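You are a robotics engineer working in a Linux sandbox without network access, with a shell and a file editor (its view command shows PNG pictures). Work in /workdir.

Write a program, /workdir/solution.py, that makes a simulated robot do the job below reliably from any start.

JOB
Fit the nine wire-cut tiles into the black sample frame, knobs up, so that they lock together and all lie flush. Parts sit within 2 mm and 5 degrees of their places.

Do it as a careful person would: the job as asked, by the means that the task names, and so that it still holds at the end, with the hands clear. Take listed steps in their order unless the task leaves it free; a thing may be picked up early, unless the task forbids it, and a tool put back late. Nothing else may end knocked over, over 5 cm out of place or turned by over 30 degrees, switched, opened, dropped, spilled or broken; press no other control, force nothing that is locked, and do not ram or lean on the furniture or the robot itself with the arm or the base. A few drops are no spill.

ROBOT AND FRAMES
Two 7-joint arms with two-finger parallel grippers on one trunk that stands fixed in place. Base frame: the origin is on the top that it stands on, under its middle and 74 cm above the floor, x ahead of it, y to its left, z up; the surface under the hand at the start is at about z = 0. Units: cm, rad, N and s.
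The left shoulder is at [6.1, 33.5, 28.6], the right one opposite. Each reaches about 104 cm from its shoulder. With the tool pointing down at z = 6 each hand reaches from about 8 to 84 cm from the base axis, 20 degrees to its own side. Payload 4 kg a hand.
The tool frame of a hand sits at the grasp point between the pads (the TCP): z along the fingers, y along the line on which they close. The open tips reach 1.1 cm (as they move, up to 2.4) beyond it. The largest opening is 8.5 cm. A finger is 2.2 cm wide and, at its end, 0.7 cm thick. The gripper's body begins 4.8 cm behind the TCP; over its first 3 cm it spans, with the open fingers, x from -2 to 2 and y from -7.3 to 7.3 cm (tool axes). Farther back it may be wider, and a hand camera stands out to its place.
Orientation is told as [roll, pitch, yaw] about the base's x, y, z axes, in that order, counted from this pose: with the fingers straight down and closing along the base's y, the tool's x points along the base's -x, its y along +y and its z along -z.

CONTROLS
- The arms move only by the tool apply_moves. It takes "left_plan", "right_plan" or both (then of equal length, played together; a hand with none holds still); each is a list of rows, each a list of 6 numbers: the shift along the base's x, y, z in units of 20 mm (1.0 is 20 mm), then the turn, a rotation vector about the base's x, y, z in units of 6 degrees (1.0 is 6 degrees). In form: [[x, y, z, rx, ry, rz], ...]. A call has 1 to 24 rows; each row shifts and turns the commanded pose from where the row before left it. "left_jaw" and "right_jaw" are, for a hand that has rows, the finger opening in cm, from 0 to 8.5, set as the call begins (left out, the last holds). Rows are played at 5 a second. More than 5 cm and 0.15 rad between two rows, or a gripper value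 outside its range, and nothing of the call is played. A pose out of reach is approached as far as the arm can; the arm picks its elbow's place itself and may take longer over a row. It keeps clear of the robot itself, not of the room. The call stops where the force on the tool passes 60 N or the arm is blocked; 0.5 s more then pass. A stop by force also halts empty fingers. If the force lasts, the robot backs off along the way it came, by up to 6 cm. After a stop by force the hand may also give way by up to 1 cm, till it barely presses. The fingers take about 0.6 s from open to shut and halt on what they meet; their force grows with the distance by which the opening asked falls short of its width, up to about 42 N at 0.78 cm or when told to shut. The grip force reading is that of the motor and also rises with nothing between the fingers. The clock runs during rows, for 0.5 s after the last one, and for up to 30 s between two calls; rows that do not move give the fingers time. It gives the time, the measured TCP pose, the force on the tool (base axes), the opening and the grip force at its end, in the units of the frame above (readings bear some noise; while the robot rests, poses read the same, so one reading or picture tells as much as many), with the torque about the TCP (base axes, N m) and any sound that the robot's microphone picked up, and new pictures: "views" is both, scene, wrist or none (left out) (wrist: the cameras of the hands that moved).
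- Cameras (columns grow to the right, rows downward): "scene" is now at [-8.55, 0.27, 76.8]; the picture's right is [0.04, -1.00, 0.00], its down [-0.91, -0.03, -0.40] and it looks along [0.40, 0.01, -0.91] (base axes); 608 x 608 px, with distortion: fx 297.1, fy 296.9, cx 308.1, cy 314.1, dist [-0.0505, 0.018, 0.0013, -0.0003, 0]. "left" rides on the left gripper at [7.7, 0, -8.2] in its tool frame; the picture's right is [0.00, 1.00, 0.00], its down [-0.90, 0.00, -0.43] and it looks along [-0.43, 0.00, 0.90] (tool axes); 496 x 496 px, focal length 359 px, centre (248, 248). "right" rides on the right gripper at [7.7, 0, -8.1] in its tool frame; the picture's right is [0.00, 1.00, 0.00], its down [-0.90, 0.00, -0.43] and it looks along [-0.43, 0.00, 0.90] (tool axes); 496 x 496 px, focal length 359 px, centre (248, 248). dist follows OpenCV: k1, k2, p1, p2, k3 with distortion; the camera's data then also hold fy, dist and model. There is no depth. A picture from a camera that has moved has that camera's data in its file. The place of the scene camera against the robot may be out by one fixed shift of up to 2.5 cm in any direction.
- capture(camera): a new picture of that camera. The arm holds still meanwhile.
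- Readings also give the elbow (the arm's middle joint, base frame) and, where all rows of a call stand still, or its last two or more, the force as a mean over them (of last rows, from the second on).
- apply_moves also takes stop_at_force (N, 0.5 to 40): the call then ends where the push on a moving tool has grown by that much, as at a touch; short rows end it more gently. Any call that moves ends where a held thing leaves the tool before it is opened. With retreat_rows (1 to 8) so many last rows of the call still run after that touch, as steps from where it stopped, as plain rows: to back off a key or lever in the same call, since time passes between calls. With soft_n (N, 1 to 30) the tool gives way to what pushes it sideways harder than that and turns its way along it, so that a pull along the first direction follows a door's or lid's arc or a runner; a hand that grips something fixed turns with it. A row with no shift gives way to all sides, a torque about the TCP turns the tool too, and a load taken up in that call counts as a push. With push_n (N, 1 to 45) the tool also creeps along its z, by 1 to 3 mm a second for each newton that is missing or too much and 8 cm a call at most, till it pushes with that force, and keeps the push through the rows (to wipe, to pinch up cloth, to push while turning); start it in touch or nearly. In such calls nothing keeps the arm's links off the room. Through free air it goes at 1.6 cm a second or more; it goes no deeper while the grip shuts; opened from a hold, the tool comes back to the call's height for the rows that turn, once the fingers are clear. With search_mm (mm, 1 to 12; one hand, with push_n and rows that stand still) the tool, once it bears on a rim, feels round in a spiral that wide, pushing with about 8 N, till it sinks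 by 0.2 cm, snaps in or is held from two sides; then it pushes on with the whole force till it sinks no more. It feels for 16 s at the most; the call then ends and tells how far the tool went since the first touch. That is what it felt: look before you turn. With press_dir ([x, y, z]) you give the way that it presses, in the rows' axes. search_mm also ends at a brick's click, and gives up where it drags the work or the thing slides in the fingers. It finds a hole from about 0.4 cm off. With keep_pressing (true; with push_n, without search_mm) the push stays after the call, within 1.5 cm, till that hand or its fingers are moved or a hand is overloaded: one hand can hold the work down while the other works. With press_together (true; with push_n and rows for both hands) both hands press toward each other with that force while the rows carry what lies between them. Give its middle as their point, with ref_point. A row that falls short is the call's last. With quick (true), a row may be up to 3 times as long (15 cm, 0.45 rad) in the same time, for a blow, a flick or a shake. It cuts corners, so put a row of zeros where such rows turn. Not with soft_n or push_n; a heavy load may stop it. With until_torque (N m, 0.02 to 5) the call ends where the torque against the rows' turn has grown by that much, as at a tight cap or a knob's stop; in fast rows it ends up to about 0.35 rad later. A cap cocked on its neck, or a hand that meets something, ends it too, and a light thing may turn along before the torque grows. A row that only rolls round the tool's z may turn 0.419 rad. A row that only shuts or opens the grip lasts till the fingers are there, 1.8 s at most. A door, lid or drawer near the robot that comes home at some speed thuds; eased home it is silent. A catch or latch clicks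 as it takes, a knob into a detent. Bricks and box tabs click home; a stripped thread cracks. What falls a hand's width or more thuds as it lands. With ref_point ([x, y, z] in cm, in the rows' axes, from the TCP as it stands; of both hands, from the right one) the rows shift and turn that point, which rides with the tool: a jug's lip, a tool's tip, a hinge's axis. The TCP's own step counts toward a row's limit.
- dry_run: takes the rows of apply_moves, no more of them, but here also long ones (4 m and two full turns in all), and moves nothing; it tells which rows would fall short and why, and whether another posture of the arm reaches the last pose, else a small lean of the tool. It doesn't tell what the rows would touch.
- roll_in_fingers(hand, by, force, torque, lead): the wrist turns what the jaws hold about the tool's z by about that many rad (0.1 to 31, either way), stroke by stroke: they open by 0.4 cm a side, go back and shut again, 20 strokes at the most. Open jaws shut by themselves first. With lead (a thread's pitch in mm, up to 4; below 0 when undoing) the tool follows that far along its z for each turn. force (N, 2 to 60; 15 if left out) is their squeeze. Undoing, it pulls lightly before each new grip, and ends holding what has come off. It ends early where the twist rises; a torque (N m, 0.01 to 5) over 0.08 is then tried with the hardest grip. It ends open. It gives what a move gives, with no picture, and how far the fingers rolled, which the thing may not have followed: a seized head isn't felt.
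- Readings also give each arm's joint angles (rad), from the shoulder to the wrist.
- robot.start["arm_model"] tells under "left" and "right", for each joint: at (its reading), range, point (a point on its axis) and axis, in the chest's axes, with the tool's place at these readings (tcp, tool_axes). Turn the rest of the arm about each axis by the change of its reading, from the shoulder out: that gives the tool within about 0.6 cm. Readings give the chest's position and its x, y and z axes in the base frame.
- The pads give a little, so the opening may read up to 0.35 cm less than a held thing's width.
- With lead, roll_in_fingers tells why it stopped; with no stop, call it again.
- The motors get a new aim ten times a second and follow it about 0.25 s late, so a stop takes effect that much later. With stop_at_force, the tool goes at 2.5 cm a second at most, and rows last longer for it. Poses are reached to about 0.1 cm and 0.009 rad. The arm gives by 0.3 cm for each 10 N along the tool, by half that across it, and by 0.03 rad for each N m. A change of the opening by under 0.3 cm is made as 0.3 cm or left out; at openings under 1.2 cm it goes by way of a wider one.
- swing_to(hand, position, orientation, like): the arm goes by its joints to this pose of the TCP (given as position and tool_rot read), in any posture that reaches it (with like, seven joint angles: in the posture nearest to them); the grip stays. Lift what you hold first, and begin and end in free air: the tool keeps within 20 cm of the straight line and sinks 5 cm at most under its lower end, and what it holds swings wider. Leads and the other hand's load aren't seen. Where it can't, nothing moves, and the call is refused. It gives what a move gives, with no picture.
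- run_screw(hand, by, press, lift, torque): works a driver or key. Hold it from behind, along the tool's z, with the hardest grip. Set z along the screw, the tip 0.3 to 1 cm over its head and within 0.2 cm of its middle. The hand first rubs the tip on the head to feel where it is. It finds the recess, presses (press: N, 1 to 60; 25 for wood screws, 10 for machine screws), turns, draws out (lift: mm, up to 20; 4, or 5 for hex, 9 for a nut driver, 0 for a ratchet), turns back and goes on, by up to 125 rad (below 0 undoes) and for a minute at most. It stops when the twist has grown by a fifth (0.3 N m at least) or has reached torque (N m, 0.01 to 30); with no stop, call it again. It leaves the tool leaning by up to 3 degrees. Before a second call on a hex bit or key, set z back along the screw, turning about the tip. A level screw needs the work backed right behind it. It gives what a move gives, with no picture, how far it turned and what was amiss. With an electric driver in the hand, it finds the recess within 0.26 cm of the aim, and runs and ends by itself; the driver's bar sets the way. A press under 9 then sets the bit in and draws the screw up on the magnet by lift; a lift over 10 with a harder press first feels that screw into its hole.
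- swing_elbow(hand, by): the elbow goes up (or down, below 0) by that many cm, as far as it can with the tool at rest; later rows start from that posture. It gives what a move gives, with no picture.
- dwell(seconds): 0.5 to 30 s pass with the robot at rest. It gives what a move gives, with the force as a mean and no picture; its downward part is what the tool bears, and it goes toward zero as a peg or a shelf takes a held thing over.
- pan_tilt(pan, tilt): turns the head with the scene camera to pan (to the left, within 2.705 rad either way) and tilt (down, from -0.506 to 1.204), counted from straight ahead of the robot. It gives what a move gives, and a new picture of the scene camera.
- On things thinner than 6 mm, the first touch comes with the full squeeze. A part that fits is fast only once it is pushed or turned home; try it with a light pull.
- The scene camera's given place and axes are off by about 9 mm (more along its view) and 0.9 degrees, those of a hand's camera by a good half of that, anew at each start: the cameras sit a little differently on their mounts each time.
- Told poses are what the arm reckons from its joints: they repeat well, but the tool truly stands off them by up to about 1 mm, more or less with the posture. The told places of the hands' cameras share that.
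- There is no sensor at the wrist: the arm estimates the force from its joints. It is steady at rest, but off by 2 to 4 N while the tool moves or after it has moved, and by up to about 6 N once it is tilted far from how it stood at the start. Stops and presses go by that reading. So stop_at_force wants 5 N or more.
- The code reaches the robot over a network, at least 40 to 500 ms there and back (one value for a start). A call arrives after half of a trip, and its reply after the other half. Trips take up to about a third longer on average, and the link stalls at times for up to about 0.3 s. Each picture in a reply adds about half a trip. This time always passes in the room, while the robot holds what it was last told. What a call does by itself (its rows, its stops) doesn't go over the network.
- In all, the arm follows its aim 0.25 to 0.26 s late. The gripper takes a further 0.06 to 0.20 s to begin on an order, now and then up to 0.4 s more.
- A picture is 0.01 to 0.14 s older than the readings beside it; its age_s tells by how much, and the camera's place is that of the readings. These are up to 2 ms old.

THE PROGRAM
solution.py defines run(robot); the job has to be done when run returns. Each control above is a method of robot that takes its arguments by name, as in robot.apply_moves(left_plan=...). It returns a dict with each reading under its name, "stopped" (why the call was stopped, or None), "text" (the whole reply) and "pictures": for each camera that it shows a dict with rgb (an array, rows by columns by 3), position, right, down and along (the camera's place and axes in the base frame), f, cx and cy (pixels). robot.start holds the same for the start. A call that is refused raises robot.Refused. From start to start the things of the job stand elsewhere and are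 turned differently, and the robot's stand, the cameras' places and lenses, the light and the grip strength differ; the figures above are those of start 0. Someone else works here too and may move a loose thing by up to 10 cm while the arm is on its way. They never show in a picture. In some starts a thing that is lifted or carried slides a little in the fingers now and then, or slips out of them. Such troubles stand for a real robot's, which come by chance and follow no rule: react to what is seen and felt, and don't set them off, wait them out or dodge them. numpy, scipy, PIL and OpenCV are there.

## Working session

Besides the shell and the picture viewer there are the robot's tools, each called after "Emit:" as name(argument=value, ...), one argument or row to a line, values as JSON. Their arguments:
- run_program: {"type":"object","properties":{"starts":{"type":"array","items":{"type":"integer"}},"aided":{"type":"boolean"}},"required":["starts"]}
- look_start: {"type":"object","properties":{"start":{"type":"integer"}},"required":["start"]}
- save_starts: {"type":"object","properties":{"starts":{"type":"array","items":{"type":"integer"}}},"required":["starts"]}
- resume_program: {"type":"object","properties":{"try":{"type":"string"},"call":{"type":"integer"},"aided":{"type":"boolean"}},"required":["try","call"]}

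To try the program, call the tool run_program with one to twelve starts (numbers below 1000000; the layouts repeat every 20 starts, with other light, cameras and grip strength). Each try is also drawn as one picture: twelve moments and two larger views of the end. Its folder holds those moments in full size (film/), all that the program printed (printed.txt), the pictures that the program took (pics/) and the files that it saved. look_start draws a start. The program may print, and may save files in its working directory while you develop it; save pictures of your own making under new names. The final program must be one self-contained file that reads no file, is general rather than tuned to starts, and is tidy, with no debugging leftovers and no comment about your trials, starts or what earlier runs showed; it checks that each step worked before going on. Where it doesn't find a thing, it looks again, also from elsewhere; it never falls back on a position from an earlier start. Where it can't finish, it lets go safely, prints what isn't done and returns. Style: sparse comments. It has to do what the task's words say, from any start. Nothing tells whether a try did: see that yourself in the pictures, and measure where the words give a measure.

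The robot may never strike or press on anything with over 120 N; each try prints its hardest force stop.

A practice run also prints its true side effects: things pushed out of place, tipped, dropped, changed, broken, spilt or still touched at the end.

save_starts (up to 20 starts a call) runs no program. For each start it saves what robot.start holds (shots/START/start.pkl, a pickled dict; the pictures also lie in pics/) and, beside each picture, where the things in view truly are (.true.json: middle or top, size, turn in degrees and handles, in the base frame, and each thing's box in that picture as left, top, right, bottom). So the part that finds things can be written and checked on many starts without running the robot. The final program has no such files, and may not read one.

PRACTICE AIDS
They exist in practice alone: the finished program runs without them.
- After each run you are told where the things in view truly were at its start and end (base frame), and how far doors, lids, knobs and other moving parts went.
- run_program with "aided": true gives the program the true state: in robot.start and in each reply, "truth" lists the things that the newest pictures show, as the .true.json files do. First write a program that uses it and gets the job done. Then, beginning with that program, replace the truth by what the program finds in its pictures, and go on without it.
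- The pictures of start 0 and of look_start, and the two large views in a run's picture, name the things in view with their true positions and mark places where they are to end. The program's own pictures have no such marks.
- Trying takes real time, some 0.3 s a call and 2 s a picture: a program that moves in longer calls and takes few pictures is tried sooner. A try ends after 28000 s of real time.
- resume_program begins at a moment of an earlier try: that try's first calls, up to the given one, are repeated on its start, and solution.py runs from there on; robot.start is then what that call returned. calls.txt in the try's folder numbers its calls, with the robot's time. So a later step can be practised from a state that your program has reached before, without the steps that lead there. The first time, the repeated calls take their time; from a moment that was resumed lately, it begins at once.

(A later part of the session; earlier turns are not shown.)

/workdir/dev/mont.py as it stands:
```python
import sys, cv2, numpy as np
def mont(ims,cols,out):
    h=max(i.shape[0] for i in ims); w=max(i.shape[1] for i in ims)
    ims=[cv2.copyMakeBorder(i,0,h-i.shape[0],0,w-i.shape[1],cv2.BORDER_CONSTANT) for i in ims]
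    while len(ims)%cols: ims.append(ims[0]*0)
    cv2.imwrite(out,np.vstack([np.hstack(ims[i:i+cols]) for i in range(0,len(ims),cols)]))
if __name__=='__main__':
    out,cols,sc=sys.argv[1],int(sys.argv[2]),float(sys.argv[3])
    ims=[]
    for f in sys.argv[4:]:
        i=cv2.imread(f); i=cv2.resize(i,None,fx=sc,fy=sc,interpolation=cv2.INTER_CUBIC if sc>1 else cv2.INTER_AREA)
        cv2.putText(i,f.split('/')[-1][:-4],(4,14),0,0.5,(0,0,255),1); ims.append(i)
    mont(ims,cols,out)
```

```bash
cd /workdir; cat dev/a20.py; echo ------; cat dev/a21.py; echo -----; cat dev/final.py; cat dev/build.sh; cat dev/summ.sh
```

```text
from ana import *
def swivel(r,h):
    sg=1 if h=='left' else -1
    S=np.array([6.1,33.5*sg,28.6]); W=apply(hand(r,h),[0,0,WRIST]); E=np.array(r[h+'_elbow'])
    u=(W-S)/norm(W-S); up=np.array([0,0,1.])-u[2]*u; up/=norm(up); side=np.cross(up,u)*sg
    return math.atan2((E-S)@side,(E-S)@up)
def raw(run):
    out={}
    with open(f'/workdir/runs/{run}/replies.pkl','rb') as f:
        while True:
            try: r=pickle.load(f)
            except EOFError: return out
            if 'left_position' in r: out[r['n']]=r
if __name__=='__main__':
  for run in sorted(r.split('/')[-1] for p in sys.argv[1:] for r in glob.glob(f'/workdir/runs/{p}*')):
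    R=raw(run); s=run.ljust(12)
    for h in('left','right'):
        a=np.array([swivel(r,h) for r in R.values()]); E=np.array([r[h+'_elbow'] for r in R.values()])
        s+=f' | {h[0]} first {a[0]:5.2f} min {a.min():5.2f} max {a.max():5.2f} last {a[-1]:5.2f} mast {norm(E[:,:2]-[-9,0],axis=1).min():3.0f}'
    print(s)
------
from a20 import *
for run in sorted(r.split('/')[-1] for p in sys.argv[1:] for r in glob.glob(f'/workdir/runs/{p}*')):
    R=raw(run); ks=list(R)
    for i,(k,r) in enumerate(R.items()):
        for h in('left','right'):
            E=np.array(r[h+'_elbow'])
            if norm(E[:2]-[-9,0])<15 and (h+'_plan' in r['kw'] and len(r['kw'][h+'_plan'])>3 or 'by' in r['kw']):
                for q in (ks[i-1],k):
                    r=R[q]; print(run,q,h[0],'swing' if 'by' in r['kw'] else len(r['kw'].get(h+'_plan',[])),np.round(r[h+'_position']),np.round(r[h+'_tool_rot'],1),'E',np.round(r[h+'_elbow']),'%.2f'%swivel(r,h),np.round(r[h+'_joint angles'],1))
-----
"""Builds the clean solution: src/*.py without log calls."""
import ast
s = "".join(open(f"/workdir/src/{n}.py").read() for n in ("a_vision", "b_arm", "c_job"))
drop = set()
for node in ast.walk(ast.parse(s)):
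    if isinstance(node, ast.Expr) and isinstance(node.value, ast.Call) and getattr(node.value.func, "id", "") == "log":
        drop |= set(range(node.lineno, node.end_lineno + 1))
out = "".join(l for i, l in enumerate(s.splitlines(True), 1) if i not in drop and "# dev" not in l)
ast.parse(out)
open("/workdir/dev/clean.py", "w").write(out)
print(len(out.splitlines()), "lines; longest", max(map(len, out.splitlines())))
cd /workdir && cat src/a_vision.py src/b_arm.py src/c_job.py dev/log.py > solution.py && python3 -m pyflakes solution.py 2>/dev/null; python3 -c "import solution"; date
for r in /workdir/runs/$1*; do echo "== $(basename $r) $(cat $r/printed.txt | tail -2 | cut -c1-200) | plans $(grep -c plan $r/log.txt) downs $(grep -c ' down ' $r/log.txt)"; grep -E "aside|failed|ruled|locate|left the|False|out of reach|blocked|passed" $r/log.txt | cut -c1-150 | head -${2:-14}; done
```

```bash
cd /workdir; cat dev/log.py; grep -hE "leant|hardest" runs/0*/log.txt | cut -c1-220 | head; cd dev; python3 a21.py 015_start27 | tail -24; python3 a20.py 016 017 | awk '{print $1, $13, $NF}' | tr '\n' ';'
```

```text
def log(*a):
    def f(x):
        if isinstance(x, np.ndarray): return "[" + " ".join(f"{v:.3f}" for v in x.ravel()) + "]"
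        return f"{x:.2f}" if isinstance(x, float) else str(x)
    with open("log.txt", "a") as out:
        print(f"#{CALLS[0]}", *map(f, a), file=out)


CALLS = [0]
class Counted:
    def __init__(self, robot): self._r = robot
    def __getattr__(self, k):
        v = getattr(self._r, k)
        if k in ("start", "Refused"): return v
        def call(**kw):
            r = v(**kw); CALLS[0] += 1
            extra = [l for l in r["text"].split("\n") if not (k == "swing_elbow" and "approached as far" in l) and not l.startswith(("time_s", "left_", "right_", "chest", "head", "every row", "taken")) and "joints allow" not in l]
            if r.get("pictures") or k in ("apply_moves", "swing_elbow"):
                import pickle
                q = dict(r, kw=kw, n=CALLS[0], pictures={c: dict(p, rgb=cv2.imencode(".png", p["rgb"])[1]) for c, p in r["pictures"].items()})
                with open("replies.pkl", "ab") as out: pickle.dump(q, out)
            if extra: log("   !", k, " | ".join(extra).split("; the commanded")[0][:300])
            return r
        return call
_run = run
def run(robot):
    _run(Counted(robot))
#609    ! apply_moves stops so far: 1, the hardest at 60 N | stopped in row 4 (left hand): the force on the tool passed its limit at 60 N (the readings are from after the stop)
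#611    ! apply_moves stops so far: 1, the hardest at 60 N
#612    ! apply_moves stops so far: 1, the hardest at 60 N
#613    ! apply_moves stops so far: 1, the hardest at 60 N
#615    ! apply_moves stops so far: 1, the hardest at 60 N
#617    ! apply_moves stops so far: 1, the hardest at 60 N
#618    ! apply_moves stops so far: 1, the hardest at 60 N
#620    ! apply_moves stops so far: 1, the hardest at 60 N
#622    ! apply_moves stops so far: 1, the hardest at 60 N
#624    ! apply_moves stops so far: 1, the hardest at 60 N
015_start27 283 l 23 [ 28. -31.  20.] [-0.   0.   1.6] E [ 9. -7. 41.] -1.64 [ 1.5  1.3  1.7  0.6 -1.5  1.9  0.7]
015_start27 299 l 11 [24. -2. 30.] [-0.   0.   1.7] E [-5.  9. 62.] -0.95 [ 2.1  0.7  1.7  1.7 -0.7  1.6  1.1]
015_start27 306 l 0 [30. 49. 38.] [-0.   0.  -2.9] E [ 8. 27. 70.] -0.22 [ 1.6  0.1  2.4  1.7 -0.1  1.5  0.5]
015_start27 307 l 14 [24. -2. 30.] [-0.  -0.   1.7] E [-5.  9. 61.] -0.95 [ 2.   0.7  1.7  1.6 -0.7  1.6  1.1]
015_start27 307 l 14 [24. -2. 30.] [-0.  -0.   1.7] E [-5.  9. 61.] -0.95 [ 2.   0.7  1.7  1.6 -0.7  1.6  1.1]
015_start27 309 l 13 [13. 21.  9.] [-0.  -0.5  1.8] E [-4.  5. 59.] -0.67 [ 2.   0.8  1.1  2.4 -0.5  1.   0.9]
015_start27 309 l 13 [13. 21.  9.] [-0.  -0.5  1.8] E [-4.  5. 59.] -0.67 [ 2.   0.8  1.1  2.4 -0.5  1.   0.9]
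015_start27 310 l 6 [12. 23.  4.] [-0.  -0.6  1.8] E [-1.  2. 56.] -0.59 [ 1.8  0.8  0.9  2.5 -0.6  0.8  1. ]
015_start27 322 l 6 [30. -2. 15.] [-0.  -0.5 -1.6] E [ 6.  4. 59.] -0.84 [ 1.6  0.7  1.4  2.3 -1.4  1.3 -0.9]
015_start27 324 l 17 [27. -8. 20.] [ 0.  -0.  -2.6] E [-2.  2. 56.] -0.97 [ 1.9  0.8  1.4  1.6 -0.8  1.4 -0.8]
015_start27 326 l 24 [31. -4. 13.] [ 0. -0.  1.] E [10.  9. 63.] -0.40 [ 1.4  0.6  0.7  1.8 -0.5  0.9  1.6]
015_start27 328 l 23 [27. -8. 13.] [ 0.   0.  -2.6] E [-2.  0. 54.] -0.96 [ 1.8  0.9  1.3  1.7 -0.9  1.3 -0.8]
016_start22 18 28;016_start27 23 18;016_start28 13 8;016_start31 15 7;017_start28 9 21;017_start31 29 19;017_start32 19 22;017_start35 23 18;017_start37 26 19;017_start39 28 18;017_start46 11 27;017_start47 20 24;
```

```bash
cd /workdir; sed -n 1,400p runs/018_start108/log.txt | grep -E "plan|swing|!" | cut -c1-140; sed -n 232,256p runs/018_start108/calls.txt | cut -c1-200; ls runs/018_start108 runs/018_start108/film | head -40
```

```text
#72 plan (0, 0) left 0 0 True -0.65 0.87 gate [13.000 0.000] 0.00 
#90 plan (1, -1) left 0 0 True -1.11 0.88 gate [4.410 -13.000] 0.00 
#109 plan (0, 1) left 0 0 True -1.69 0.92 gate [0.000 13.000] 0.06 
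#135 plan (1, 1) left 0 0 True -0.02 0.99 gate [4.410 13.000] 0.00 
#148 plan (1, 0) right 0 0 True -1.86 -0.82 gate [13.000 0.000] 0.00 
#168 plan (1, 1) right 1 0 True 0.10 0.83 gate [4.410 13.000] 0.00 
#183 plan (0, -1) right 1 0 True 1.21 0.76 gate [0.000 -13.000] 0.00 
#200 plan (-1, 0) right 0 0 True -2.07 -0.68 gate [-13.000 0.000] 0.00 
#219 plan (-1, 1) right 1 -0.17 True 0.53 0.87 gate [-4.410 13.000] 0.68 
#235 plan (-1, -1) right 0 0 True 2.01 -0.75 gate [-4.410 -13.000] 0.00 
232 406.4 s apply_moves
233 409.2 s apply_moves
234 411.0 s apply_moves
235 411.1 s dry_run
236 413.2 s apply_moves
237 415.4 s apply_moves
238 417.5 s apply_moves
239 419.0 s apply_moves
240 421.8 s apply_moves
241 423.2 s apply_moves
242 424.1 s apply_moves
243 426.1 s apply_moves
244 428.1 s apply_moves
245 429.7 s swing_elbow
246 431.7 s apply_moves
247 433.8 s apply_moves
248 435.3 s swing_elbow
249 437.3 s apply_moves
250 439.0 s swing_elbow
251 440.8 s apply_moves
252 445.8 s apply_moves
253 447.0 s apply_moves
254 449.1 s apply_moves
255 450.7 s apply_moves
256 452.8 s apply_moves
runs/018_start108:
calls.txt
film
film.png
log.txt
pics
printed.txt
replies.pkl
solution.py

runs/018_start108/film:
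00_0s.png
01_24s.png
02_49s.png
03_73s.png
04_97s.png
05_127s.png
06_158s.png
07_198s.png
08_250s.png
09_312s.png
10_389s.png
11_465s.png
```

```bash
cd /workdir; ls shots/0 shots/0/pics; python3 - <<'E'
import json,glob
d=json.load(open(glob.glob('shots/0/pics/*scene*.true.json')[0]))
for t in (d if isinstance(d,list) else d.get('things',d)): print(str(t)[:260])
E
for r in runs/018*; do grep " frame " $r/log.txt | python3 -c "
import sys,re
v=[[float(x) for x in re.findall(r'-?\d+\.\d+',l)] for l in sys.stdin]
print('$r',len(v),'min support',min(x[-1] for x in v))"; done
```

```text
shots/0:
pics
start.pkl

shots/0/pics:
000_left.json
000_left.png
000_left.true.json
000_right.json
000_right.png
000_right.true.json
000_scene.json
000_scene.png
000_scene.true.json
{'name': 'steel tile', 'centre': [51.8, -10.7, 1.4], 'size': [5.1, 5.2, 2.7], 'yaw': -156.0, 'tilt': 0, 'foot_top_z': [0.0, 2.7], 'box': [344, 231, 362, 248]}
{'name': 'brass tile', 'centre': [37.4, 32.7, 1.4], 'size': [4.4, 5.1, 2.7], 'yaw': 33.0, 'tilt': 0, 'foot_top_z': [0.0, 2.7], 'box': [203, 267, 222, 285]}
{'name': 'steel tile', 'centre': [28.7, -19.3, 1.4], 'size': [5.1, 5.1, 2.7], 'yaw': -179.0, 'tilt': 0, 'foot_top_z': [0.0, 2.7], 'box': [376, 297, 394, 314]}
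{'name': 'brass tile', 'centre': [46.4, 26.6, 1.4], 'size': [4.4, 5.1, 2.7], 'yaw': -19.0, 'tilt': 0, 'foot_top_z': [0.0, 2.7], 'box': [228, 243, 247, 260]}
{'name': 'copper tile', 'centre': [19.1, -9.2, 1.4], 'size': [5.9, 4.4, 2.7], 'yaw': -87.0, 'tilt': 0, 'foot_top_z': [0.0, 2.7], 'box': [340, 327, 362, 344]}
{'name': 'brass tile', 'centre': [57.0, 15.2, 1.4], 'size': [5.1, 5.1, 2.7], 'yaw': -95.0, 'tilt': 0, 'foot_top_z': [0.0, 2.7], 'box': [268, 218, 284, 233]}
{'name': 'steel tile', 'centre': [49.6, -20.3, 1.4], 'size': [5.1, 5.2, 2.7], 'yaw': -128.0, 'tilt': 0, 'foot_top_z': [0.0, 2.7], 'box': [374, 240, 393, 257]}
{'name': 'brass tile', 'centre': [57.2, -1.6, 1.4], 'size': [5.1, 5.1, 2.7], 'yaw': -155.0, 'tilt': 0, 'foot_top_z': [0.0, 2.7], 'box': [315, 218, 332, 235]}
{'name': 'steel tile', 'centre': [26.1, 24.6, 1.4], 'size': [5.2, 5.1, 2.7], 'yaw': -125.0, 'tilt': 0, 'foot_top_z': [0.0, 2.7], 'box': [224, 300, 246, 321]}
runs/018_start100 47 min support 0.38
runs/018_start101 37 min support 0.68
runs/018_start102 38 min support 0.69
runs/018_start103 38 min support 0.7
runs/018_start104 38 min support 0.71
runs/018_start105 37 min support 0.78
runs/018_start106 38 min support 0.71
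runs/018_start107 36 min support 0.59
runs/018_start108 36 min support 0.82
runs/018_start109 39 min support 0.69
runs/018_start110 47 min support 0.41
runs/018_start111 40 min support 0.68
```

```bash
cd /workdir; grep -n "log(\|# dev" src/*.py | cut -c1-220; awk 'length>105{print FILENAME": "FNR": "length}' src/*.py
```

```text
src/a_vision.py:307:    shade = np.log(image.mean(2) + 10)
src/a_vision.py:344:    score = np.max(scores, 0) + 0.4 * np.clip(np.log(plate / knob) / 0.5 - 1, -1, 0)
src/a_vision.py:385:    log("locate", cell, score, None if place is None else np.r_[place[:3, 3], tilt(place)])
src/a_vision.py:401:    log("held", untwist(inv(pivot) @ place @ inv(hand @ held) @ pivot), score)
src/b_arm.py:90:            before = self.pose, self.reply["time_s"]  # dev
src/b_arm.py:92:            log("elbow", elbow, np.array(self.reply[self.side + "_elbow"]), untwist(inv(before[0]) @ self.pose), self.reply["time_s"] - before[1])
src/b_arm.py:113:            log("miss", untwist(inv(self.aim) @ self.pose))
src/c_job.py:191:            log("low", untwist(inv(frame) @ seen), support([view], frame_model({}), seen))
src/c_job.py:195:        log("calibrated", arm.side, untwist(arm.mount), untwist(self.frame), misfit)
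src/c_job.py:214:            log("spot", cell, place[:2, 3], math.degrees(heading(place)), score, lead)
src/c_job.py:349:                log("ruled out", cell, arm.side, quarter, lean, direct)
src/c_job.py:352:            log("plan", cell, arm.side, quarter, lean, direct, arm.wound(hand), arm.wound(target @ hold), "gate", (inv(self.frame) @ via)[:2, 3], self.awkward(arm, via @ hold), "NOGATE" * (via is target)
src/c_job.py:372:            log("peek", cell, seen, untwist(inv(place) @ there), score, lead)
src/c_job.py:391:                log("gripped", arm.opening, untwist(hold @ inv(arm.pose) @ place), score)
src/c_job.py:396:        log("pick failed", arm.reply["stopped"], arm.opening)
src/c_job.py:410:        log("frame", untwist(inv(self.frame) @ frame), support([view], model, frame))
src/c_job.py:444:            log("settled", untwist(inv(seat) @ arm.pose))
src/c_job.py:447:            log("down", untwist(inv(seat) @ arm.pose), arm.reply[arm.side + "_ft_force"])
src/c_job.py:450:                log("pressed", untwist(inv(seat) @ arm.pose), arm.reply[arm.side + "_ft_force"])
src/c_job.py:468:        log("aside", cell, arm.opening, arm.pose[:3, 3])
src/c_job.py:482:            log("check", cell, untwist(inv(frame @ cell_pose(cell)) @ place),
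src/a_vision.py: 396: 108
src/b_arm.py: 92: 146
src/c_job.py: 122: 108
src/c_job.py: 258: 108
src/c_job.py: 290: 112
src/c_job.py: 352: 204
```

```bash
cd /workdir; grep -vE " spot | low | elbow " runs/018_start100/log.txt | sed -n 1,60p | cut -c1-150; echo; grep " frame " runs/018_start100/log.txt | awk '$NF<0.6' | cut -c1-120
```

```text
#11 miss [0.030 0.109 0.100 0.000 0.000 0.000]
#17 miss [0.073 -0.005 -0.160 -0.002 0.002 0.002]
#25 calibrated left [0.343 -0.330 0.281 0.002 -0.002 0.003] [34.503 -1.966 0.000 0.000 0.000 -1.564] 1.23
#48 calibrated right [0.279 0.255 -0.327 0.004 -0.002 0.000] [34.638 -2.101 0.000 -0.000 -0.000 -1.576] 1.34
#68 miss [-0.141 -0.028 0.050 0.000 0.000 -0.007]
#71 plan (0, 0) left 2 0 True -0.26 -0.68 gate [0.000 -13.000] 0.00 
#76 peek (0, 0) (0, 0) [-0.169 -0.164 -0.026 0.001 -0.001 0.012] 0.97 0.11
#79 gripped 1.39 [0.029 -0.071 0.043 0.001 -0.004 -0.002] 0.95
#81 held [0.015 -0.014 0.027 -0.001 0.002 -0.000] 0.90
#81 frame [-0.124 -0.187 -0.005 -0.002 -0.001 0.010] 0.83
#82 settled [-0.012 0.016 1.455 -0.004 0.001 0.001]
#83 down [-0.001 -0.049 0.005 -0.004 0.001 0.001] [1.1, -0.4, 0.1]
#84 pressed [-0.001 -0.049 -0.005 -0.004 0.001 0.001] [-0.8, 2.2, 11.2]
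#86 frame [-0.094 -0.187 0.021 -0.001 0.000 0.009] 0.91
#86 check (0, 0) [0.060 0.055 -0.001 0.000 0.000 0.010] 0.96 1.00
#87 plan (0, -1) left 1 0 True -1.72 -2.17 gate [0.000 -13.000] 0.52 
#89 miss [-0.018 0.068 -0.192 0.007 -0.000 -0.000]
#89 peek (0, -1) (0, -1) [0.075 0.067 -0.005 -0.001 0.000 -0.001] 0.98 0.10
#92 pick failed None 0.00
#97 plan (-1, -1) left 2 0 True -1.96 -0.66 gate [-13.000 -4.410] 0.00 
#100 peek (-1, -1) (-1, -1) [-0.026 -0.265 -0.113 0.000 -0.003 0.007] 0.98 0.12
#103 gripped 1.39 [0.055 -0.047 -0.090 0.003 -0.003 -0.003] 0.93
#107 held [0.045 0.043 0.028 0.001 0.004 0.002] 0.88
#107 frame [-0.157 0.045 0.008 0.000 0.001 0.006] 0.47
#111 settled [0.002 0.007 1.476 -0.003 -0.001 -0.005]
#112    ! apply_moves stopped in row 6 (left hand): the force on the tool changed by as much as was asked
#112 down [-0.002 0.146 0.896 -0.003 -0.001 -0.005] [-1.1, -0.7, -1.6]
#113 held [-0.020 -0.003 0.009 0.001 0.004 -0.001] 0.91
#113 frame [-0.136 -0.139 -0.007 0.000 0.002 0.009] 0.67
#114 settled [0.003 0.013 1.447 -0.002 0.002 0.000]
#115 down [0.045 0.033 -0.034 -0.002 0.000 0.000] [-0.7, 1.1, -0.9]
#116 pressed [0.034 0.043 -0.064 -0.003 0.000 0.003] [-2.2, 3.0, 11.1]
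#118 frame [-0.127 -0.175 0.032 0.000 0.000 0.008] 0.96
#118 check (-1, -1) [0.057 0.012 0.001 0.000 0.001 -0.001] 0.98 1.00
#119 plan (1, 0) left 2 0 True -2.12 -0.62 gate [4.410 13.000] 0.00 
#121 miss [0.062 -0.094 -0.129 0.001 -0.001 0.004]
#121 peek (1, 0) (1, 0) [0.051 -0.289 -0.120 0.000 -0.002 0.010] 0.97 0.15
#124 gripped 1.39 [0.002 -0.079 0.034 0.001 -0.004 0.001] 0.92
#127 held [-0.029 0.001 0.013 -0.001 0.002 0.002] 0.90
#127 frame [-0.065 -0.227 0.001 -0.001 0.000 0.011] 0.72
#132 settled [-0.046 0.023 1.467 -0.001 -0.004 -0.005]
#133    ! apply_moves stopped in row 6 (left hand): the force on the tool changed by as much as was asked
#133 down [-0.119 -0.028 1.027 -0.001 -0.002 -0.005] [0.3, 0.6, -0.6]
#134 held [0.010 -0.012 0.025 -0.002 0.006 0.001] 0.87
#134 frame [-0.072 -0.201 -0.002 -0.002 0.000 0.011] 0.73
#139 settled [0.054 0.047 1.413 -0.001 0.002 0.003]
#140    ! apply_moves stopped in row 6 (left hand): the force on the tool changed by as much as was asked
#140 down [0.028 0.034 0.973 -0.002 0.002 0.003] [0.6, 1.3, -1.3]
#141 pressed [0.215 -0.028 0.681 -0.001 0.005 0.000] [-1.3, 6.8, 13.1]
#142 miss [-0.171 0.050 -0.125 0.000 -0.000 0.000]
#142 held [-0.014 -0.001 0.116 -0.002 0.126 -0.004] 0.95
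#142 frame [-0.067 -0.200 -0.007 -0.002 -0.001 0.011] 0.75
#147 settled [0.175 0.093 1.485 0.000 -0.000 0.005]
#148    ! apply_moves stopped in row 5 (left hand): the force on the tool changed by as much as was asked
#148 down [0.099 0.040 1.082 0.000 -0.000 0.005] [1.5, -0.9, -2.1]
#149 pressed [-0.070 0.029 0.883 -0.004 0.002 0.002] [-2.0, 0.0, 11.5]
#150 miss [0.171 0.038 -0.301 0.002 -0.007 0.000]
#150 held [0.004 -0.019 0.015 0.005 -0.103 0.018] 0.88
#150 frame [-0.055 -0.158 0.002 -0.002 0.001 0.011] 0.74
#153 settled [0.038 0.037 1.410 -0.001 0.002 0.001]

#107 frame [-0.157 0.045 0.008 0.000 0.001 0.006] 0.47
#190 frame [-0.073 0.009 0.003 0.001 -0.001 0.006] 0.44
#194 frame [-0.102 -0.062 -0.015 0.001 -0.002 0.005] 0.42
#202 frame [-0.085 -0.009 -0.015 0.001 -0.002 0.006] 0.38
#206 frame [-0.076 0.009 0.001 0.001 -0.001 0.008] 0.40
#214 frame [-0.082 -0.041 -0.015 0.002 -0.002 0.002] 0.43
```

```bash
cd /workdir; grep -vE " spot | low | elbow " runs/018_start110/log.txt | awk '{n=substr($1,2)+0} n>=85 && n<=150' | cut -c1-150; echo; grep " frame " runs/018_start110/log.txt | awk '$NF<0.6' | cut -c1-120
```

```text
#85 down [-0.048 -0.016 -0.079 0.001 0.003 -0.001] [-1.7, 0.2, -1.2]
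#86 pressed [-0.038 -0.015 -0.079 0.001 0.003 -0.001] [-4.0, 4.0, 11.9]
#88 miss [0.017 0.025 -0.180 0.000 0.000 -0.000]
#88 frame [-0.109 0.152 -0.004 0.000 -0.000 0.002] 0.93
#88 check (0, 0) [0.100 0.020 -0.001 0.000 0.000 -0.002] 0.94 0.99
#89 plan (0, 1) left 2 0 True 0.53 -0.68 gate [-13.000 4.410] 0.00 
#91 miss [0.141 -0.022 -0.056 -0.005 -0.002 0.001]
#91 peek (0, 1) (0, 1) [-0.022 0.140 -0.058 -0.000 -0.002 0.005] 0.99 0.12
#94 gripped 1.39 [-0.064 -0.005 -0.027 0.002 -0.004 0.002] 0.96
#97 held [-0.010 0.013 0.002 -0.000 0.001 -0.003] 0.86
#97 frame [0.073 0.110 -0.012 0.001 0.001 -0.001] 0.50
#102 settled [0.033 0.028 1.455 0.001 -0.001 0.005]
#103    ! apply_moves stopped in row 6 (left hand): the force on the tool changed by as much as was asked
#103 down [0.030 0.077 0.974 0.001 -0.001 0.005] [-1.5, -0.7, -3.0]
#104 held [-0.005 0.009 0.007 0.000 0.000 -0.004] 0.87
#104 frame [-0.002 0.088 0.009 -0.000 0.000 -0.003] 0.41
#109 settled [0.009 0.038 1.505 -0.002 -0.001 0.003]
#110    ! apply_moves stopped in row 6 (left hand): the force on the tool changed by as much as was asked
#110 down [0.026 0.057 0.945 0.000 -0.001 0.003] [-0.6, -0.5, -4.7]
#111 pressed [-0.010 0.045 -0.115 -0.002 -0.001 0.003] [-4.0, 4.8, 13.4]
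#113 miss [-0.007 -0.010 -0.340 0.000 0.000 0.000]
#113 frame [-0.136 0.074 -0.029 0.003 -0.000 0.002] 0.75
#113 check (0, 1) [0.224 -0.009 0.001 0.000 0.001 -0.001] 0.97 1.00
#124 frame [-0.099 0.034 -0.003 0.004 -0.001 0.003] 0.76
#124 check (0, 1) [-0.047 0.002 0.000 -0.000 -0.000 -0.004] 0.46 0.72
#124 locate (0, 1) 0.81 [38.837 -7.264 0.865 0.025]
#125 plan (0, 1) left 3 0 True 0.89 0.89 gate [0.000 4.410] 0.00 NOGATE
#127 peek (0, 1) (0, 1) [-0.078 -0.083 -0.160 0.015 0.031 -0.016] 0.97 0.09
#130 gripped 1.39 [-0.033 -0.085 0.081 -0.016 0.005 -0.011] 0.73
#132 held [0.023 0.020 0.008 -0.000 0.001 0.004] 0.93
#132 frame [-0.121 0.020 -0.012 -0.001 0.000 0.003] 0.93
#137 settled [0.022 -0.006 1.425 0.002 -0.002 -0.005]
#138    ! apply_moves stopped in row 6 (left hand): the force on the tool changed by as much as was asked
#138 down [-0.081 0.033 0.934 -0.000 -0.002 -0.005] [-1.2, 0.2, -2.1]
#139 held [-0.025 -0.010 -0.001 0.000 -0.002 -0.000] 0.87
#139 frame [-0.142 0.020 -0.019 -0.002 0.000 0.003] 0.93
#144 settled [0.012 -0.103 1.494 -0.000 -0.002 -0.005]
#145 down [0.014 -0.059 0.033 -0.000 -0.001 -0.005] [-0.4, 1.4, -0.7]
#146 pressed [0.036 -0.040 -0.066 -0.000 -0.001 -0.005] [-2.8, 4.8, 12.3]
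#148 miss [-0.017 -0.005 -0.280 0.001 0.000 0.001]
#148 frame [-0.167 0.044 -0.005 -0.000 -0.000 0.003] 0.85
#148 check (0, 1) [-0.050 0.042 0.000 -0.001 -0.000 0.004] 0.92 1.00
#149 plan (0, -1) left 3 0 True -1.29 1.03 gate [-13.000 -4.410] 0.00 

#97 frame [0.073 0.110 -0.012 0.001 0.001 -0.001] 0.50
#104 frame [-0.002 0.088 0.009 -0.000 0.000 -0.003] 0.41
#332 frame [-0.017 0.001 -0.020 0.001 -0.001 0.005] 0.56
#340 frame [-0.040 -0.046 -0.032 0.001 -0.002 0.004] 0.53
```

```bash
cd /workdir; grep -vE " spot | low | elbow | miss |settled|as was asked" runs/018_start100/log.txt | awk '{n=substr($1,2)+0} n>=150' | cut -c1-130; cat dev/ana.py; ls dev
```

```text
#150 held [0.004 -0.019 0.015 0.005 -0.103 0.018] 0.88
#150 frame [-0.055 -0.158 0.002 -0.002 0.001 0.011] 0.74
#154 down [-0.001 -0.005 1.131 -0.001 0.002 0.001] [0.6, -0.3, -1.9]
#155 pressed [-0.042 -0.016 1.113 -0.003 0.004 0.001] [-1.3, 2.2, 12.6]
#156 held [-0.011 0.026 0.006 0.001 0.003 -0.005] 0.89
#156 frame [-0.038 -0.212 -0.002 -0.002 -0.000 0.011] 0.74
#159 down [-0.071 0.058 1.092 0.004 0.001 -0.003] [1.3, -2.6, -3.8]
#160 pressed [-0.125 0.017 0.964 -0.001 -0.007 -0.004] [-1.0, 0.1, 12.3]
#161 held [0.016 0.030 -0.037 -0.001 -0.024 0.007] 0.82
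#161 frame [-0.064 -0.204 0.007 -0.002 -0.001 0.012] 0.71
#163 down [0.054 0.064 0.968 0.003 0.003 -0.002] [1.5, 0.4, -3.3]
#164 pressed [0.020 0.139 -0.082 -0.000 0.002 -0.003] [-4.6, 6.2, 10.5]
#166 frame [-0.114 -0.212 0.019 0.001 0.000 0.011] 0.69
#166 check (1, 0) [-0.004 0.049 0.000 0.000 0.000 -0.010] 0.98 0.98
#167 plan (0, 1) left 2 0 True -1.31 -0.75 gate [0.000 13.000] 0.00 
#169 peek (0, 1) (0, 1) [-0.001 -0.023 -0.018 0.001 -0.001 -0.001] 0.95 0.07
#172 gripped 1.39 [0.025 -0.094 0.080 0.000 0.000 0.001] 0.88
#175 held [0.012 -0.034 0.022 -0.001 -0.000 0.001] 0.93
#175 frame [-0.097 -0.196 -0.007 0.001 -0.000 0.009] 0.88
#177 down [-0.009 0.040 -0.076 -0.002 -0.001 -0.002] [-0.3, 0.4, -1.0]
#178 pressed [0.001 0.030 -0.076 -0.004 -0.001 -0.002] [-2.8, 3.7, 11.9]
#180 frame [-0.082 -0.185 0.015 0.002 -0.001 0.009] 0.90
#180 check (0, 1) [0.032 -0.001 0.000 0.000 0.000 -0.002] 1.00 1.00
#181 plan (-1, 1) left 2 0 True -1.96 -0.82 gate [-4.410 13.000] 0.00 
#183 peek (-1, 1) (-1, 1) [0.030 -0.204 -0.059 -0.000 -0.002 0.009] 0.98 0.13
#186 gripped 1.39 [0.010 -0.080 -0.017 -0.002 -0.005 0.008] 0.83
#190 held [-0.016 0.006 0.017 0.000 0.002 0.001] 0.95
#190 frame [-0.073 0.009 0.003 0.001 -0.001 0.006] 0.44
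#193 down [-0.010 -0.062 1.117 0.006 0.000 0.002] [-0.2, 0.8, -1.8]
#194 held [0.011 -0.010 0.010 -0.001 0.002 -0.001] 0.97
#194 frame [-0.102 -0.062 -0.015 0.001 -0.002 0.005] 0.42
#200 down [-0.022 -0.033 1.129 -0.004 -0.000 -0.004] [-1.4, 1.6, -1.8]
#201 pressed [-0.112 -0.103 0.960 -0.006 -0.000 -0.006] [-3.8, 2.6, 11.5]
#202 held [0.003 0.025 0.177 0.001 0.002 -0.002] 0.97
#202 frame [-0.085 -0.009 -0.015 0.001 -0.002 0.006] 0.38
#204 down [-0.003 0.009 1.148 -0.003 0.000 0.001] [-0.8, 1.2, -3.0]
#205 pressed [-0.043 -0.021 1.058 -0.006 0.004 0.001] [-1.4, 3.2, 12.7]
#206 held [0.027 0.001 0.029 0.001 0.001 0.001] 0.94
#206 frame [-0.076 0.009 0.001 0.001 -0.001 0.008] 0.40
#212 down [-0.037 -0.053 1.066 0.008 -0.001 0.001] [1.3, 1.2, -0.3]
#213 pressed [-0.057 -0.083 1.046 0.004 0.004 -0.001] [-0.1, 3.1, 11.5]
#214 held [-0.008 -0.021 0.020 0.000 0.001 0.001] 0.92
#214 frame [-0.082 -0.041 -0.015 0.002 -0.002 0.002] 0.43
#216 down [-0.034 0.114 0.984 0.004 -0.001 -0.003] [-1.8, 0.3, -1.3]
#217 pressed [-0.015 0.170 0.015 0.005 0.001 0.000] [-5.4, 1.5, 9.4]
#219 frame [-0.081 -0.177 -0.004 0.001 -0.002 0.009] 0.87
#219 check (-1, 1) [-0.031 0.007 0.001 0.000 0.001 0.004] 0.98 1.00
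#220 plan (-1, 0) left 1 0 True -0.98 -2.32 gate [-13.000 -0.000] 1.16 
#222 peek (-1, 0) (-1, 0) [0.008 0.011 0.006 -0.001 0.001 0.003] 0.99 0.13
#225 gripped 1.39 [-0.094 0.018 -0.039 -0.003 0.007 0.002] 0.95
#229 held [-0.054 -0.031 -0.000 -0.002 0.002 -0.000] 0.94
#229 frame [-0.156 -0.104 -0.023 0.001 -0.004 0.009] 0.84
#231 down [0.006 -0.023 0.008 0.002 0.001 -0.004] [0.2, 0.9, -0.3]
#232 pressed [0.006 -0.033 -0.002 0.002 0.001 -0.004] [-1.3, 3.1, 11.1]
#234 frame [-0.153 -0.122 -0.018 -0.001 -0.002 0.007] 0.92
#234 check (-1, 0) [0.004 0.013 0.001 0.001 0.000 0.001] 1.00 0.99
#235 plan (1, -1) left 2 0 True -1.34 -0.55 gate [13.000 -4.410] 0.00 
#237 peek (1, -1) (1, -1) [-0.132 -0.001 -0.068 0.002 0.001 -3.127] 0.54 0.04
#248 plan (1, 1) right 3 0 True -1.85 -0.69 gate [4.410 13.000] 0.00 
#255 peek (1, 1) (1, 1) [0.027 -0.015 0.014 -0.001 0.000 0.001] 1.00 0.14
#258 gripped 1.39 [-0.005 -0.034 -0.104 0.001 0.003 0.000] 0.98
#263 held [-0.001 -0.017 -0.006 -0.000 0.002 -0.001] 0.94
#263 frame [-0.055 -0.030 -0.018 -0.000 -0.001 -0.012] 0.77
#269 down [0.096 0.009 1.106 0.001 -0.002 0.001] [0.2, 0.4, -0.6]
#270 held [0.010 0.033 0.000 0.000 -0.002 -0.002] 0.97
#270 frame [-0.030 -0.014 -0.015 -0.001 -0.001 -0.011] 0.78
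#272 down [0.053 -0.002 1.094 0.001 -0.003 -0.001] [0.2, 0.0, -0.5]
#273 pressed [0.042 -0.036 0.004 0.000 -0.003 -0.001] [-1.6, -0.6, 9.0]
#275 frame [-0.015 -0.043 -0.016 0.001 -0.004 -0.005] 0.77
#275 check (1, 1) [-0.019 0.002 0.001 -0.001 0.000 -0.004] 0.99 0.92
#276 plan (1, -1) right 0 0 True 0.61 0.72 gate [13.000 -4.410] 0.00 
#278 peek (1, -1) (1, -1) [-0.027 -0.041 -0.012 0.001 -0.001 0.004] 0.99 0.16
#281 gripped 1.39 [0.009 0.001 -0.085 -0.002 -0.001 -0.001] 0.94
#284 held [0.002 -0.020 0.006 0.000 0.001 0.001] 0.90
#284 frame [0.009 -0.070 0.008 -0.003 0.003 -0.004] 0.88
#287 down [-0.034 0.019 -0.025 -0.004 0.005 0.004] [1.0, 0.2, -0.8]
#288 pressed [-0.044 0.009 -0.045 -0.004 0.005 0.004] [-0.8, -1.6, 10.7]
#290 frame [0.017 -0.071 0.031 -0.002 0.001 -0.004] 0.90
#290 check (1, -1) [-0.053 -0.008 0.001 0.000 -0.001 -0.001] 0.98 0.99
#296 plan (0, -1) left 2 0 True -0.37 -0.60 gate [0.000 -13.000] 0.00 
#299 peek (0, -1) (0, -1) [-0.087 -0.094 0.007 0.000 -0.003 0.002] 0.97 0.11
#302 gripped 1.39 [-0.000 -0.084 0.037 -0.000 0.007 0.002] 0.87
#306 held [-0.037 -0.014 0.090 0.006 0.059 0.004] 0.90
#306 frame [-0.135 -0.201 0.021 0.001 0.003 0.006] 0.71
#312 down [-0.045 -0.002 0.115 0.005 -0.001 -0.001] [1.4, -0.6, 1.9]
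#313 pressed [-0.025 -0.020 -0.057 0.003 -0.003 -0.001] [0.0, 1.5, 11.8]
#315 frame [-0.147 -0.206 0.041 0.003 0.001 0.005] 0.84
#315 check (0, -1) [0.047 0.008 0.000 0.000 -0.000 -0.001] 0.97 1.00
#321 frame [-0.143 -0.159 0.009 0.003 -0.001 0.007] 0.88
#321 check (-1, -1) [0.023 0.009 0.001 -0.000 0.001 -0.002] 0.99 1.00
#321 frame [-0.150 -0.149 0.015 -0.001 0.001 0.006] 0.91
#321 check (-1, -1) [0.016 0.006 0.001 -0.001 0.000 -0.002] 0.99 0.99
#321 frame [-0.145 -0.160 0.010 0.003 -0.000 0.007] 0.89
#321 check (-1, 0) [0.018 0.034 0.000 0.000 0.001 0.002] 1.00 1.00
#321 frame [-0.156 -0.150 0.023 -0.001 0.001 0.006] 0.92
#321 check (-1, 0) [0.031 0.026 0.001 -0.000 0.000 0.002] 1.00 1.00
#321 frame [-0.148 -0.162 0.010 0.004 -0.000 0.008] 0.89
#321 check (-1, 1) [0.001 0.033 0.001 0.000 0.000 0.003] 1.00 1.00
#321 frame [-0.158 -0.151 0.026 0.000 0.001 0.007] 0.93
#321 check (-1, 1) [0.007 0.028 0.001 -0.000 0.000 0.003] 1.00 1.00
#321 frame [-0.147 -0.163 0.011 0.004 0.000 0.008] 0.91
#321 check (0, -1) [0.045 0.010 -0.000 -0.000 -0.000 -0.006] 1.00 1.00
#321 frame [-0.157 -0.155 0.024 0.000 0.001 0.007] 0.92
#321 check (0, -1) [0.050 0.013 0.000 -0.001 0.000 -0.005] 0.97 1.00
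#321 frame [-0.143 -0.160 0.011 0.003 0.000 0.008] 0.92
#321 check (0, 0) [0.021 0.022 -0.001 0.000 -0.000 -0.003] 1.00 1.00
#321 frame [-0.154 -0.146 0.030 -0.000 0.001 0.008] 0.94
#321 check (0, 0) [0.031 0.024 -0.001 0.000 0.000 -0.001] 1.00 1.00
#321 frame [-0.142 -0.162 0.008 0.003 0.000 0.008] 0.93
#321 check (0, 1) [0.006 0.021 -0.000 0.000 -0.000 -0.006] 1.00 1.00
#321 frame [-0.150 -0.158 0.017 -0.000 0.003 0.006] 0.95
#321 check (0, 1) [-0.001 0.028 0.000 -0.000 0.000 -0.004] 1.00 0.92
#321 frame [-0.146 -0.164 0.004 0.004 0.000 0.007] 0.97
#321 check (1, -1) [0.017 -0.002 0.000 -0.000 0.000 -0.006] 1.00 1.00
#321 frame [-0.152 -0.157 0.017 0.000 0.003 0.006] 0.95
#321 check (1, -1) [0.037 0.000 0.000 -0.000 0.000 -0.002] 1.00 1.00
#321 frame [-0.146 -0.161 0.006 0.003 0.000 0.008] 0.99
#321 check (1, 0) [-0.005 -0.011 -0.001 -0.000 -0.000 -0.002] 1.00 1.00
#321 frame [-0.151 -0.153 0.022 -0.000 0.002 0.007] 0.98
#321 check (1, 0) [0.001 -0.003 -0.001 0.000 0.000 -0.000] 1.00 1.00
#321 frame [-0.144 -0.159 0.011 0.003 -0.001 0.008] 0.99
#321 check (1, 1) [-0.021 -0.036 0.000 0.000 -0.000 -0.011] 1.00 1.00
#321 frame [-0.152 -0.143 0.031 0.000 0.002 0.008] 0.99
#321 check (1, 1) [-0.015 -0.034 0.000 0.000 0.000 -0.007] 1.00 1.00
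import sys,pickle,glob; sys.path[:0]=['/workdir','/workdir/dev']
from solution import *
from mont import mont
def replies(run):
    out={}
    with open(glob.glob(f'/workdir/runs/{run if isinstance(run,str) else "%03d_*"%run}/replies.pkl')[0],'rb') as f:
        while True:
            try: r=pickle.load(f)
            except EOFError: return out
            for p in r['pictures'].values(): p['rgb']=cv2.imdecode(p['rgb'],1)
            out[r['n']]=r
def calib(run):
    import re
    out={}
    for l in open(glob.glob(f'/workdir/runs/{run if isinstance(run,str) else "%03d_*"%run}/log.txt')[0]):
        if ' calibrated' in l:
            a,b=[np.array(x.split(),float) for x in re.findall(r'\[(.*?)\]',l)]; out[l.split()[2]]=(twist(a),twist(b))
    return out
def hand(r,h): return twist([*r[h+'_position'],*Rotation.from_euler('xyz',r[h+'_tool_rot']).as_rotvec()])
def getview(r,cal):
    h=[k for k in r['pictures'] if k!='scene'][0]; v=View(r['pictures'][h],cal[h][0]); v.rgb=r['pictures'][h]['rgb']; v.hand=hand(r,h); v.hide_fingers(v.hand,r[h+'_grip_width']); v.frame=cal[h][1]; return v
def overlay(v,items,k=3,crop=None):
    im=cv2.resize(v.rgb[...,::-1],None,fx=k,fy=k,interpolation=cv2.INTER_CUBIC)
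    cs,_=cv2.findContours(cv2.resize(v.free,None,fx=k,fy=k,interpolation=0),cv2.RETR_LIST,cv2.CHAIN_APPROX_SIMPLE); cv2.drawContours(im,cs,-1,(255,255,0),1)
    for m,p in items:
        _,px,n,off=trace(v,m,p,2.5)
        for q,o in zip(px,off): cv2.circle(im,tuple(np.int32(((q+.5)*k-.5)*16)),20,(0,200,0) if abs(o)<1 else (0,0,255),-1,cv2.LINE_AA,4)
    return im if crop is None else im[crop[1]*k:crop[3]*k,crop[0]*k:crop[2]*k]
a10.py
a11.py
a12.py
a13.py
a14.py
a15.py
a16.py
a17.py
a18.py
a19.py
a20.py
a21.py
a22.py
a8.py
ana.py
base.py
build.sh
clean.py
exp1.py
exp2.py
final.py
good_011.py
good_013.py
good_015.py
good_017.py
inject.py
inject_carry.py
inject_lane.py
log.py
measure.py
mont.py
p1.py
p2.py
p3.py
rect.py
sheet.py
src_011
stats.py
summ.sh
t1.py
t2.py
x.pkl
```

```bash
cd /workdir; cat dev/a13.py; cat dev/a10.py; grep -vE " spot | elbow " runs/018_start100/log.txt | head -14 | cut -c1-150; grep " low " runs/018_start100/log.txt
```

```text
from a10 import *
import solution as S
def eps(run):
    out=[];placed={}
    for l in open(f'/workdir/runs/{run}/log.txt'):
        n=int(l.split()[0][1:])
        m=re.search(r'plan \((-?\d), (-?\d)\) (\w+) (\d) (\S+)',l)
        vec=lambda:np.array(re.search(r'\[(.*?)\]',l)[1].split(),float)
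        if m: e=dict(cell=(int(m[1]),int(m[2])),side=m[3],q=int(m[4]),lean=float(m[5]),held=[],press=[],placed=dict(placed))
        elif ' gripped' in l: e['grip']=n; e['off']=vec()
        elif ' held [' in l: e['held'].append(n)
        elif ' pressed [' in l: e['press'].append(n)
        elif ' check (' in l and 'check' not in e and 'grip' in e:
            e['check']=n; placed[e['cell']]=cell_pose(e['cell'])@twist(vec()); e['co']=vec()
            if len(e['press'])==1: out.append(e)
    return out
SAG=np.array([0.04,0.05,0.5,0.005,0.01,0.01])
res={}
for run in sys.argv[1:]:
    R=replies(run); cal=calib(run)
    for e in eps(run):
        c=e['cell']; held=inv(grip(e['q'],e['lean']))@twist(e['off'])
        v0=getview(R[e['grip']],cal); g=v0.hand@held; g=pose(*g[:2,3],0,heading(g))
        v=getview(R[e['held'][-1]],cal); pv=v.hand@pose(z=.6-TIP); F=v.frame; fm=frame_model(e['placed'])
        vc=getview(R[e['check']],cal); Fc=fit([vc],fm,F,KNOWN*[1,1,.2,1,1,1],(4,3,2,2))
        m=Model(edge_points(OUTLINES[c],THICK,0.12,bright=1),knobs=[(0,0,KNOB_TOP)])
        pc=fit([vc],m,Fc@cell_pose(c),np.array([0.1,0.1,0.002,0.002,0.002,0.03]),(3,2,2)); co=inv(Fc@cell_pose(c))@pc
        H=hand(R[e['press'][0]],e['side'])
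        for zs in (0.025,0.005):
            p=fit([v0],HELD[c],g,np.array([.2,.2,zs,.003,.003,.02]),(7,5,3,2,2)); h=inv(v0.hand)@p
            a=fit([v],HELD[c],v.hand@h,FIRM,(3,2,2),pv)
            if support([v],HELD[c],a)<.8:
                a=max((fit([v],HELD[c],v.hand@h,SAG,(6,4,3,2,2),pv,(0,0,z,0,0,0)) for z in (-.2,-.4,-.6)),key=lambda p:support([v],HELD[c],p))
            h=inv(v.hand)@a
            w=getview(R[e['held'][-1]],cal); w.hide(apply(a,box((-3,3),(-3,3),(0,THICK))))
            for name,sp in (('none',None),('z.06',KNOWN),('z.012',KNOWN*[1,1,.2,1,1,1]),('tight',KNOWN*[.3,.3,.1,.3,.3,.3])):
                Fv=F if sp is None else fit([w],fm,F,sp,(4,3,2,2))
                d=untwist(inv(Fv@cell_pose(c)@co@inv(h))@H)
                res.setdefault((zs,name),[]).append(d)
for k,d in res.items():
    d=np.array(d)[:,[0,1,2,5]]; print(k,len(d),'mean',d.mean(0),'sd',d.std(0),'max',abs(d).max(0))
from ana import *
np.set_printoptions(precision=3,suppress=True,linewidth=200)
import re
def episodes(run):
    """(cell, quarter, lean, gripped call, [held calls])"""
    out=[]
    for l in open(f'/workdir/runs/{run}/log.txt'):
        n=int(l.split()[0][1:])
        m=re.search(r'plan \((-?\d), (-?\d)\) (\w+) (\d) (\S+)',l)
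        if m: out.append(dict(cell=(int(m[1]),int(m[2])),side=m[3],q=int(m[4]),lean=float(m[5]),held=[],peek=[]))
        elif ' gripped' in l: out[-1]['grip']=n; out[-1]['off']=np.array(re.search(r'\[(.*?)\]',l)[1].split(),float)
        elif ' held [' in l: out[-1]['held'].append(n)
        elif ' peek ' in l: out[-1]['peek'].append(n)
    return [e for e in out if 'grip' in e]
if __name__=='__main__':
    ims=[]
    for run,ks in (('010_start1',(0,5)),('010_start3',(1,))):
        R=replies(run); cal=calib(run); E=episodes(run)
        for k in ks:
            e=E[k]; held=inv(grip(e['q'],e['lean']))@twist(e['off'])
            v=getview(R[e['held'][0]],cal)
            ims.append(overlay(v,[(HELD[e['cell']],v.hand@held)],4,(160,205,336,385)))
    cv2.imwrite('/tmp/a.png',np.hstack(ims))
#11 miss [0.030 0.109 0.100 0.000 0.000 0.000]
#17 miss [0.073 -0.005 -0.160 -0.002 0.002 0.002]
#19 low [0.054 -0.084 -0.040 0.008 0.003 0.010] 0.76
#22 low [0.031 0.009 -0.149 -0.014 0.007 0.004] 0.79
#25 low [0.076 0.040 -0.079 -0.008 0.002 0.001] 0.87
#25 calibrated left [0.343 -0.330 0.281 0.002 -0.002 0.003] [34.503 -1.966 0.000 0.000 0.000 -1.564] 1.23
#42 low [0.061 -0.024 -0.117 -0.010 0.008 0.006] 0.80
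#45 low [-0.012 -0.063 -0.021 0.003 -0.003 0.001] 0.88
#48 low [0.043 -0.054 -0.086 -0.006 -0.004 -0.001] 0.87
#48 calibrated right [0.279 0.255 -0.327 0.004 -0.002 0.000] [34.638 -2.101 0.000 -0.000 -0.000 -1.576] 1.34
#68 miss [-0.141 -0.028 0.050 0.000 0.000 -0.007]
#71 plan (0, 0) left 2 0 True -0.26 -0.68 gate [0.000 -13.000] 0.00 
#76 peek (0, 0) (0, 0) [-0.169 -0.164 -0.026 0.001 -0.001 0.012] 0.97 0.11
#79 gripped 1.39 [0.029 -0.071 0.043 0.001 -0.004 -0.002] 0.95
#19 low [0.054 -0.084 -0.040 0.008 0.003 0.010] 0.76
#22 low [0.031 0.009 -0.149 -0.014 0.007 0.004] 0.79
#25 low [0.076 0.040 -0.079 -0.008 0.002 0.001] 0.87
#42 low [0.061 -0.024 -0.117 -0.010 0.008 0.006] 0.80
#45 low [-0.012 -0.063 -0.021 0.003 -0.003 0.001] 0.88
#48 low [0.043 -0.054 -0.086 -0.006 -0.004 -0.001] 0.87
```

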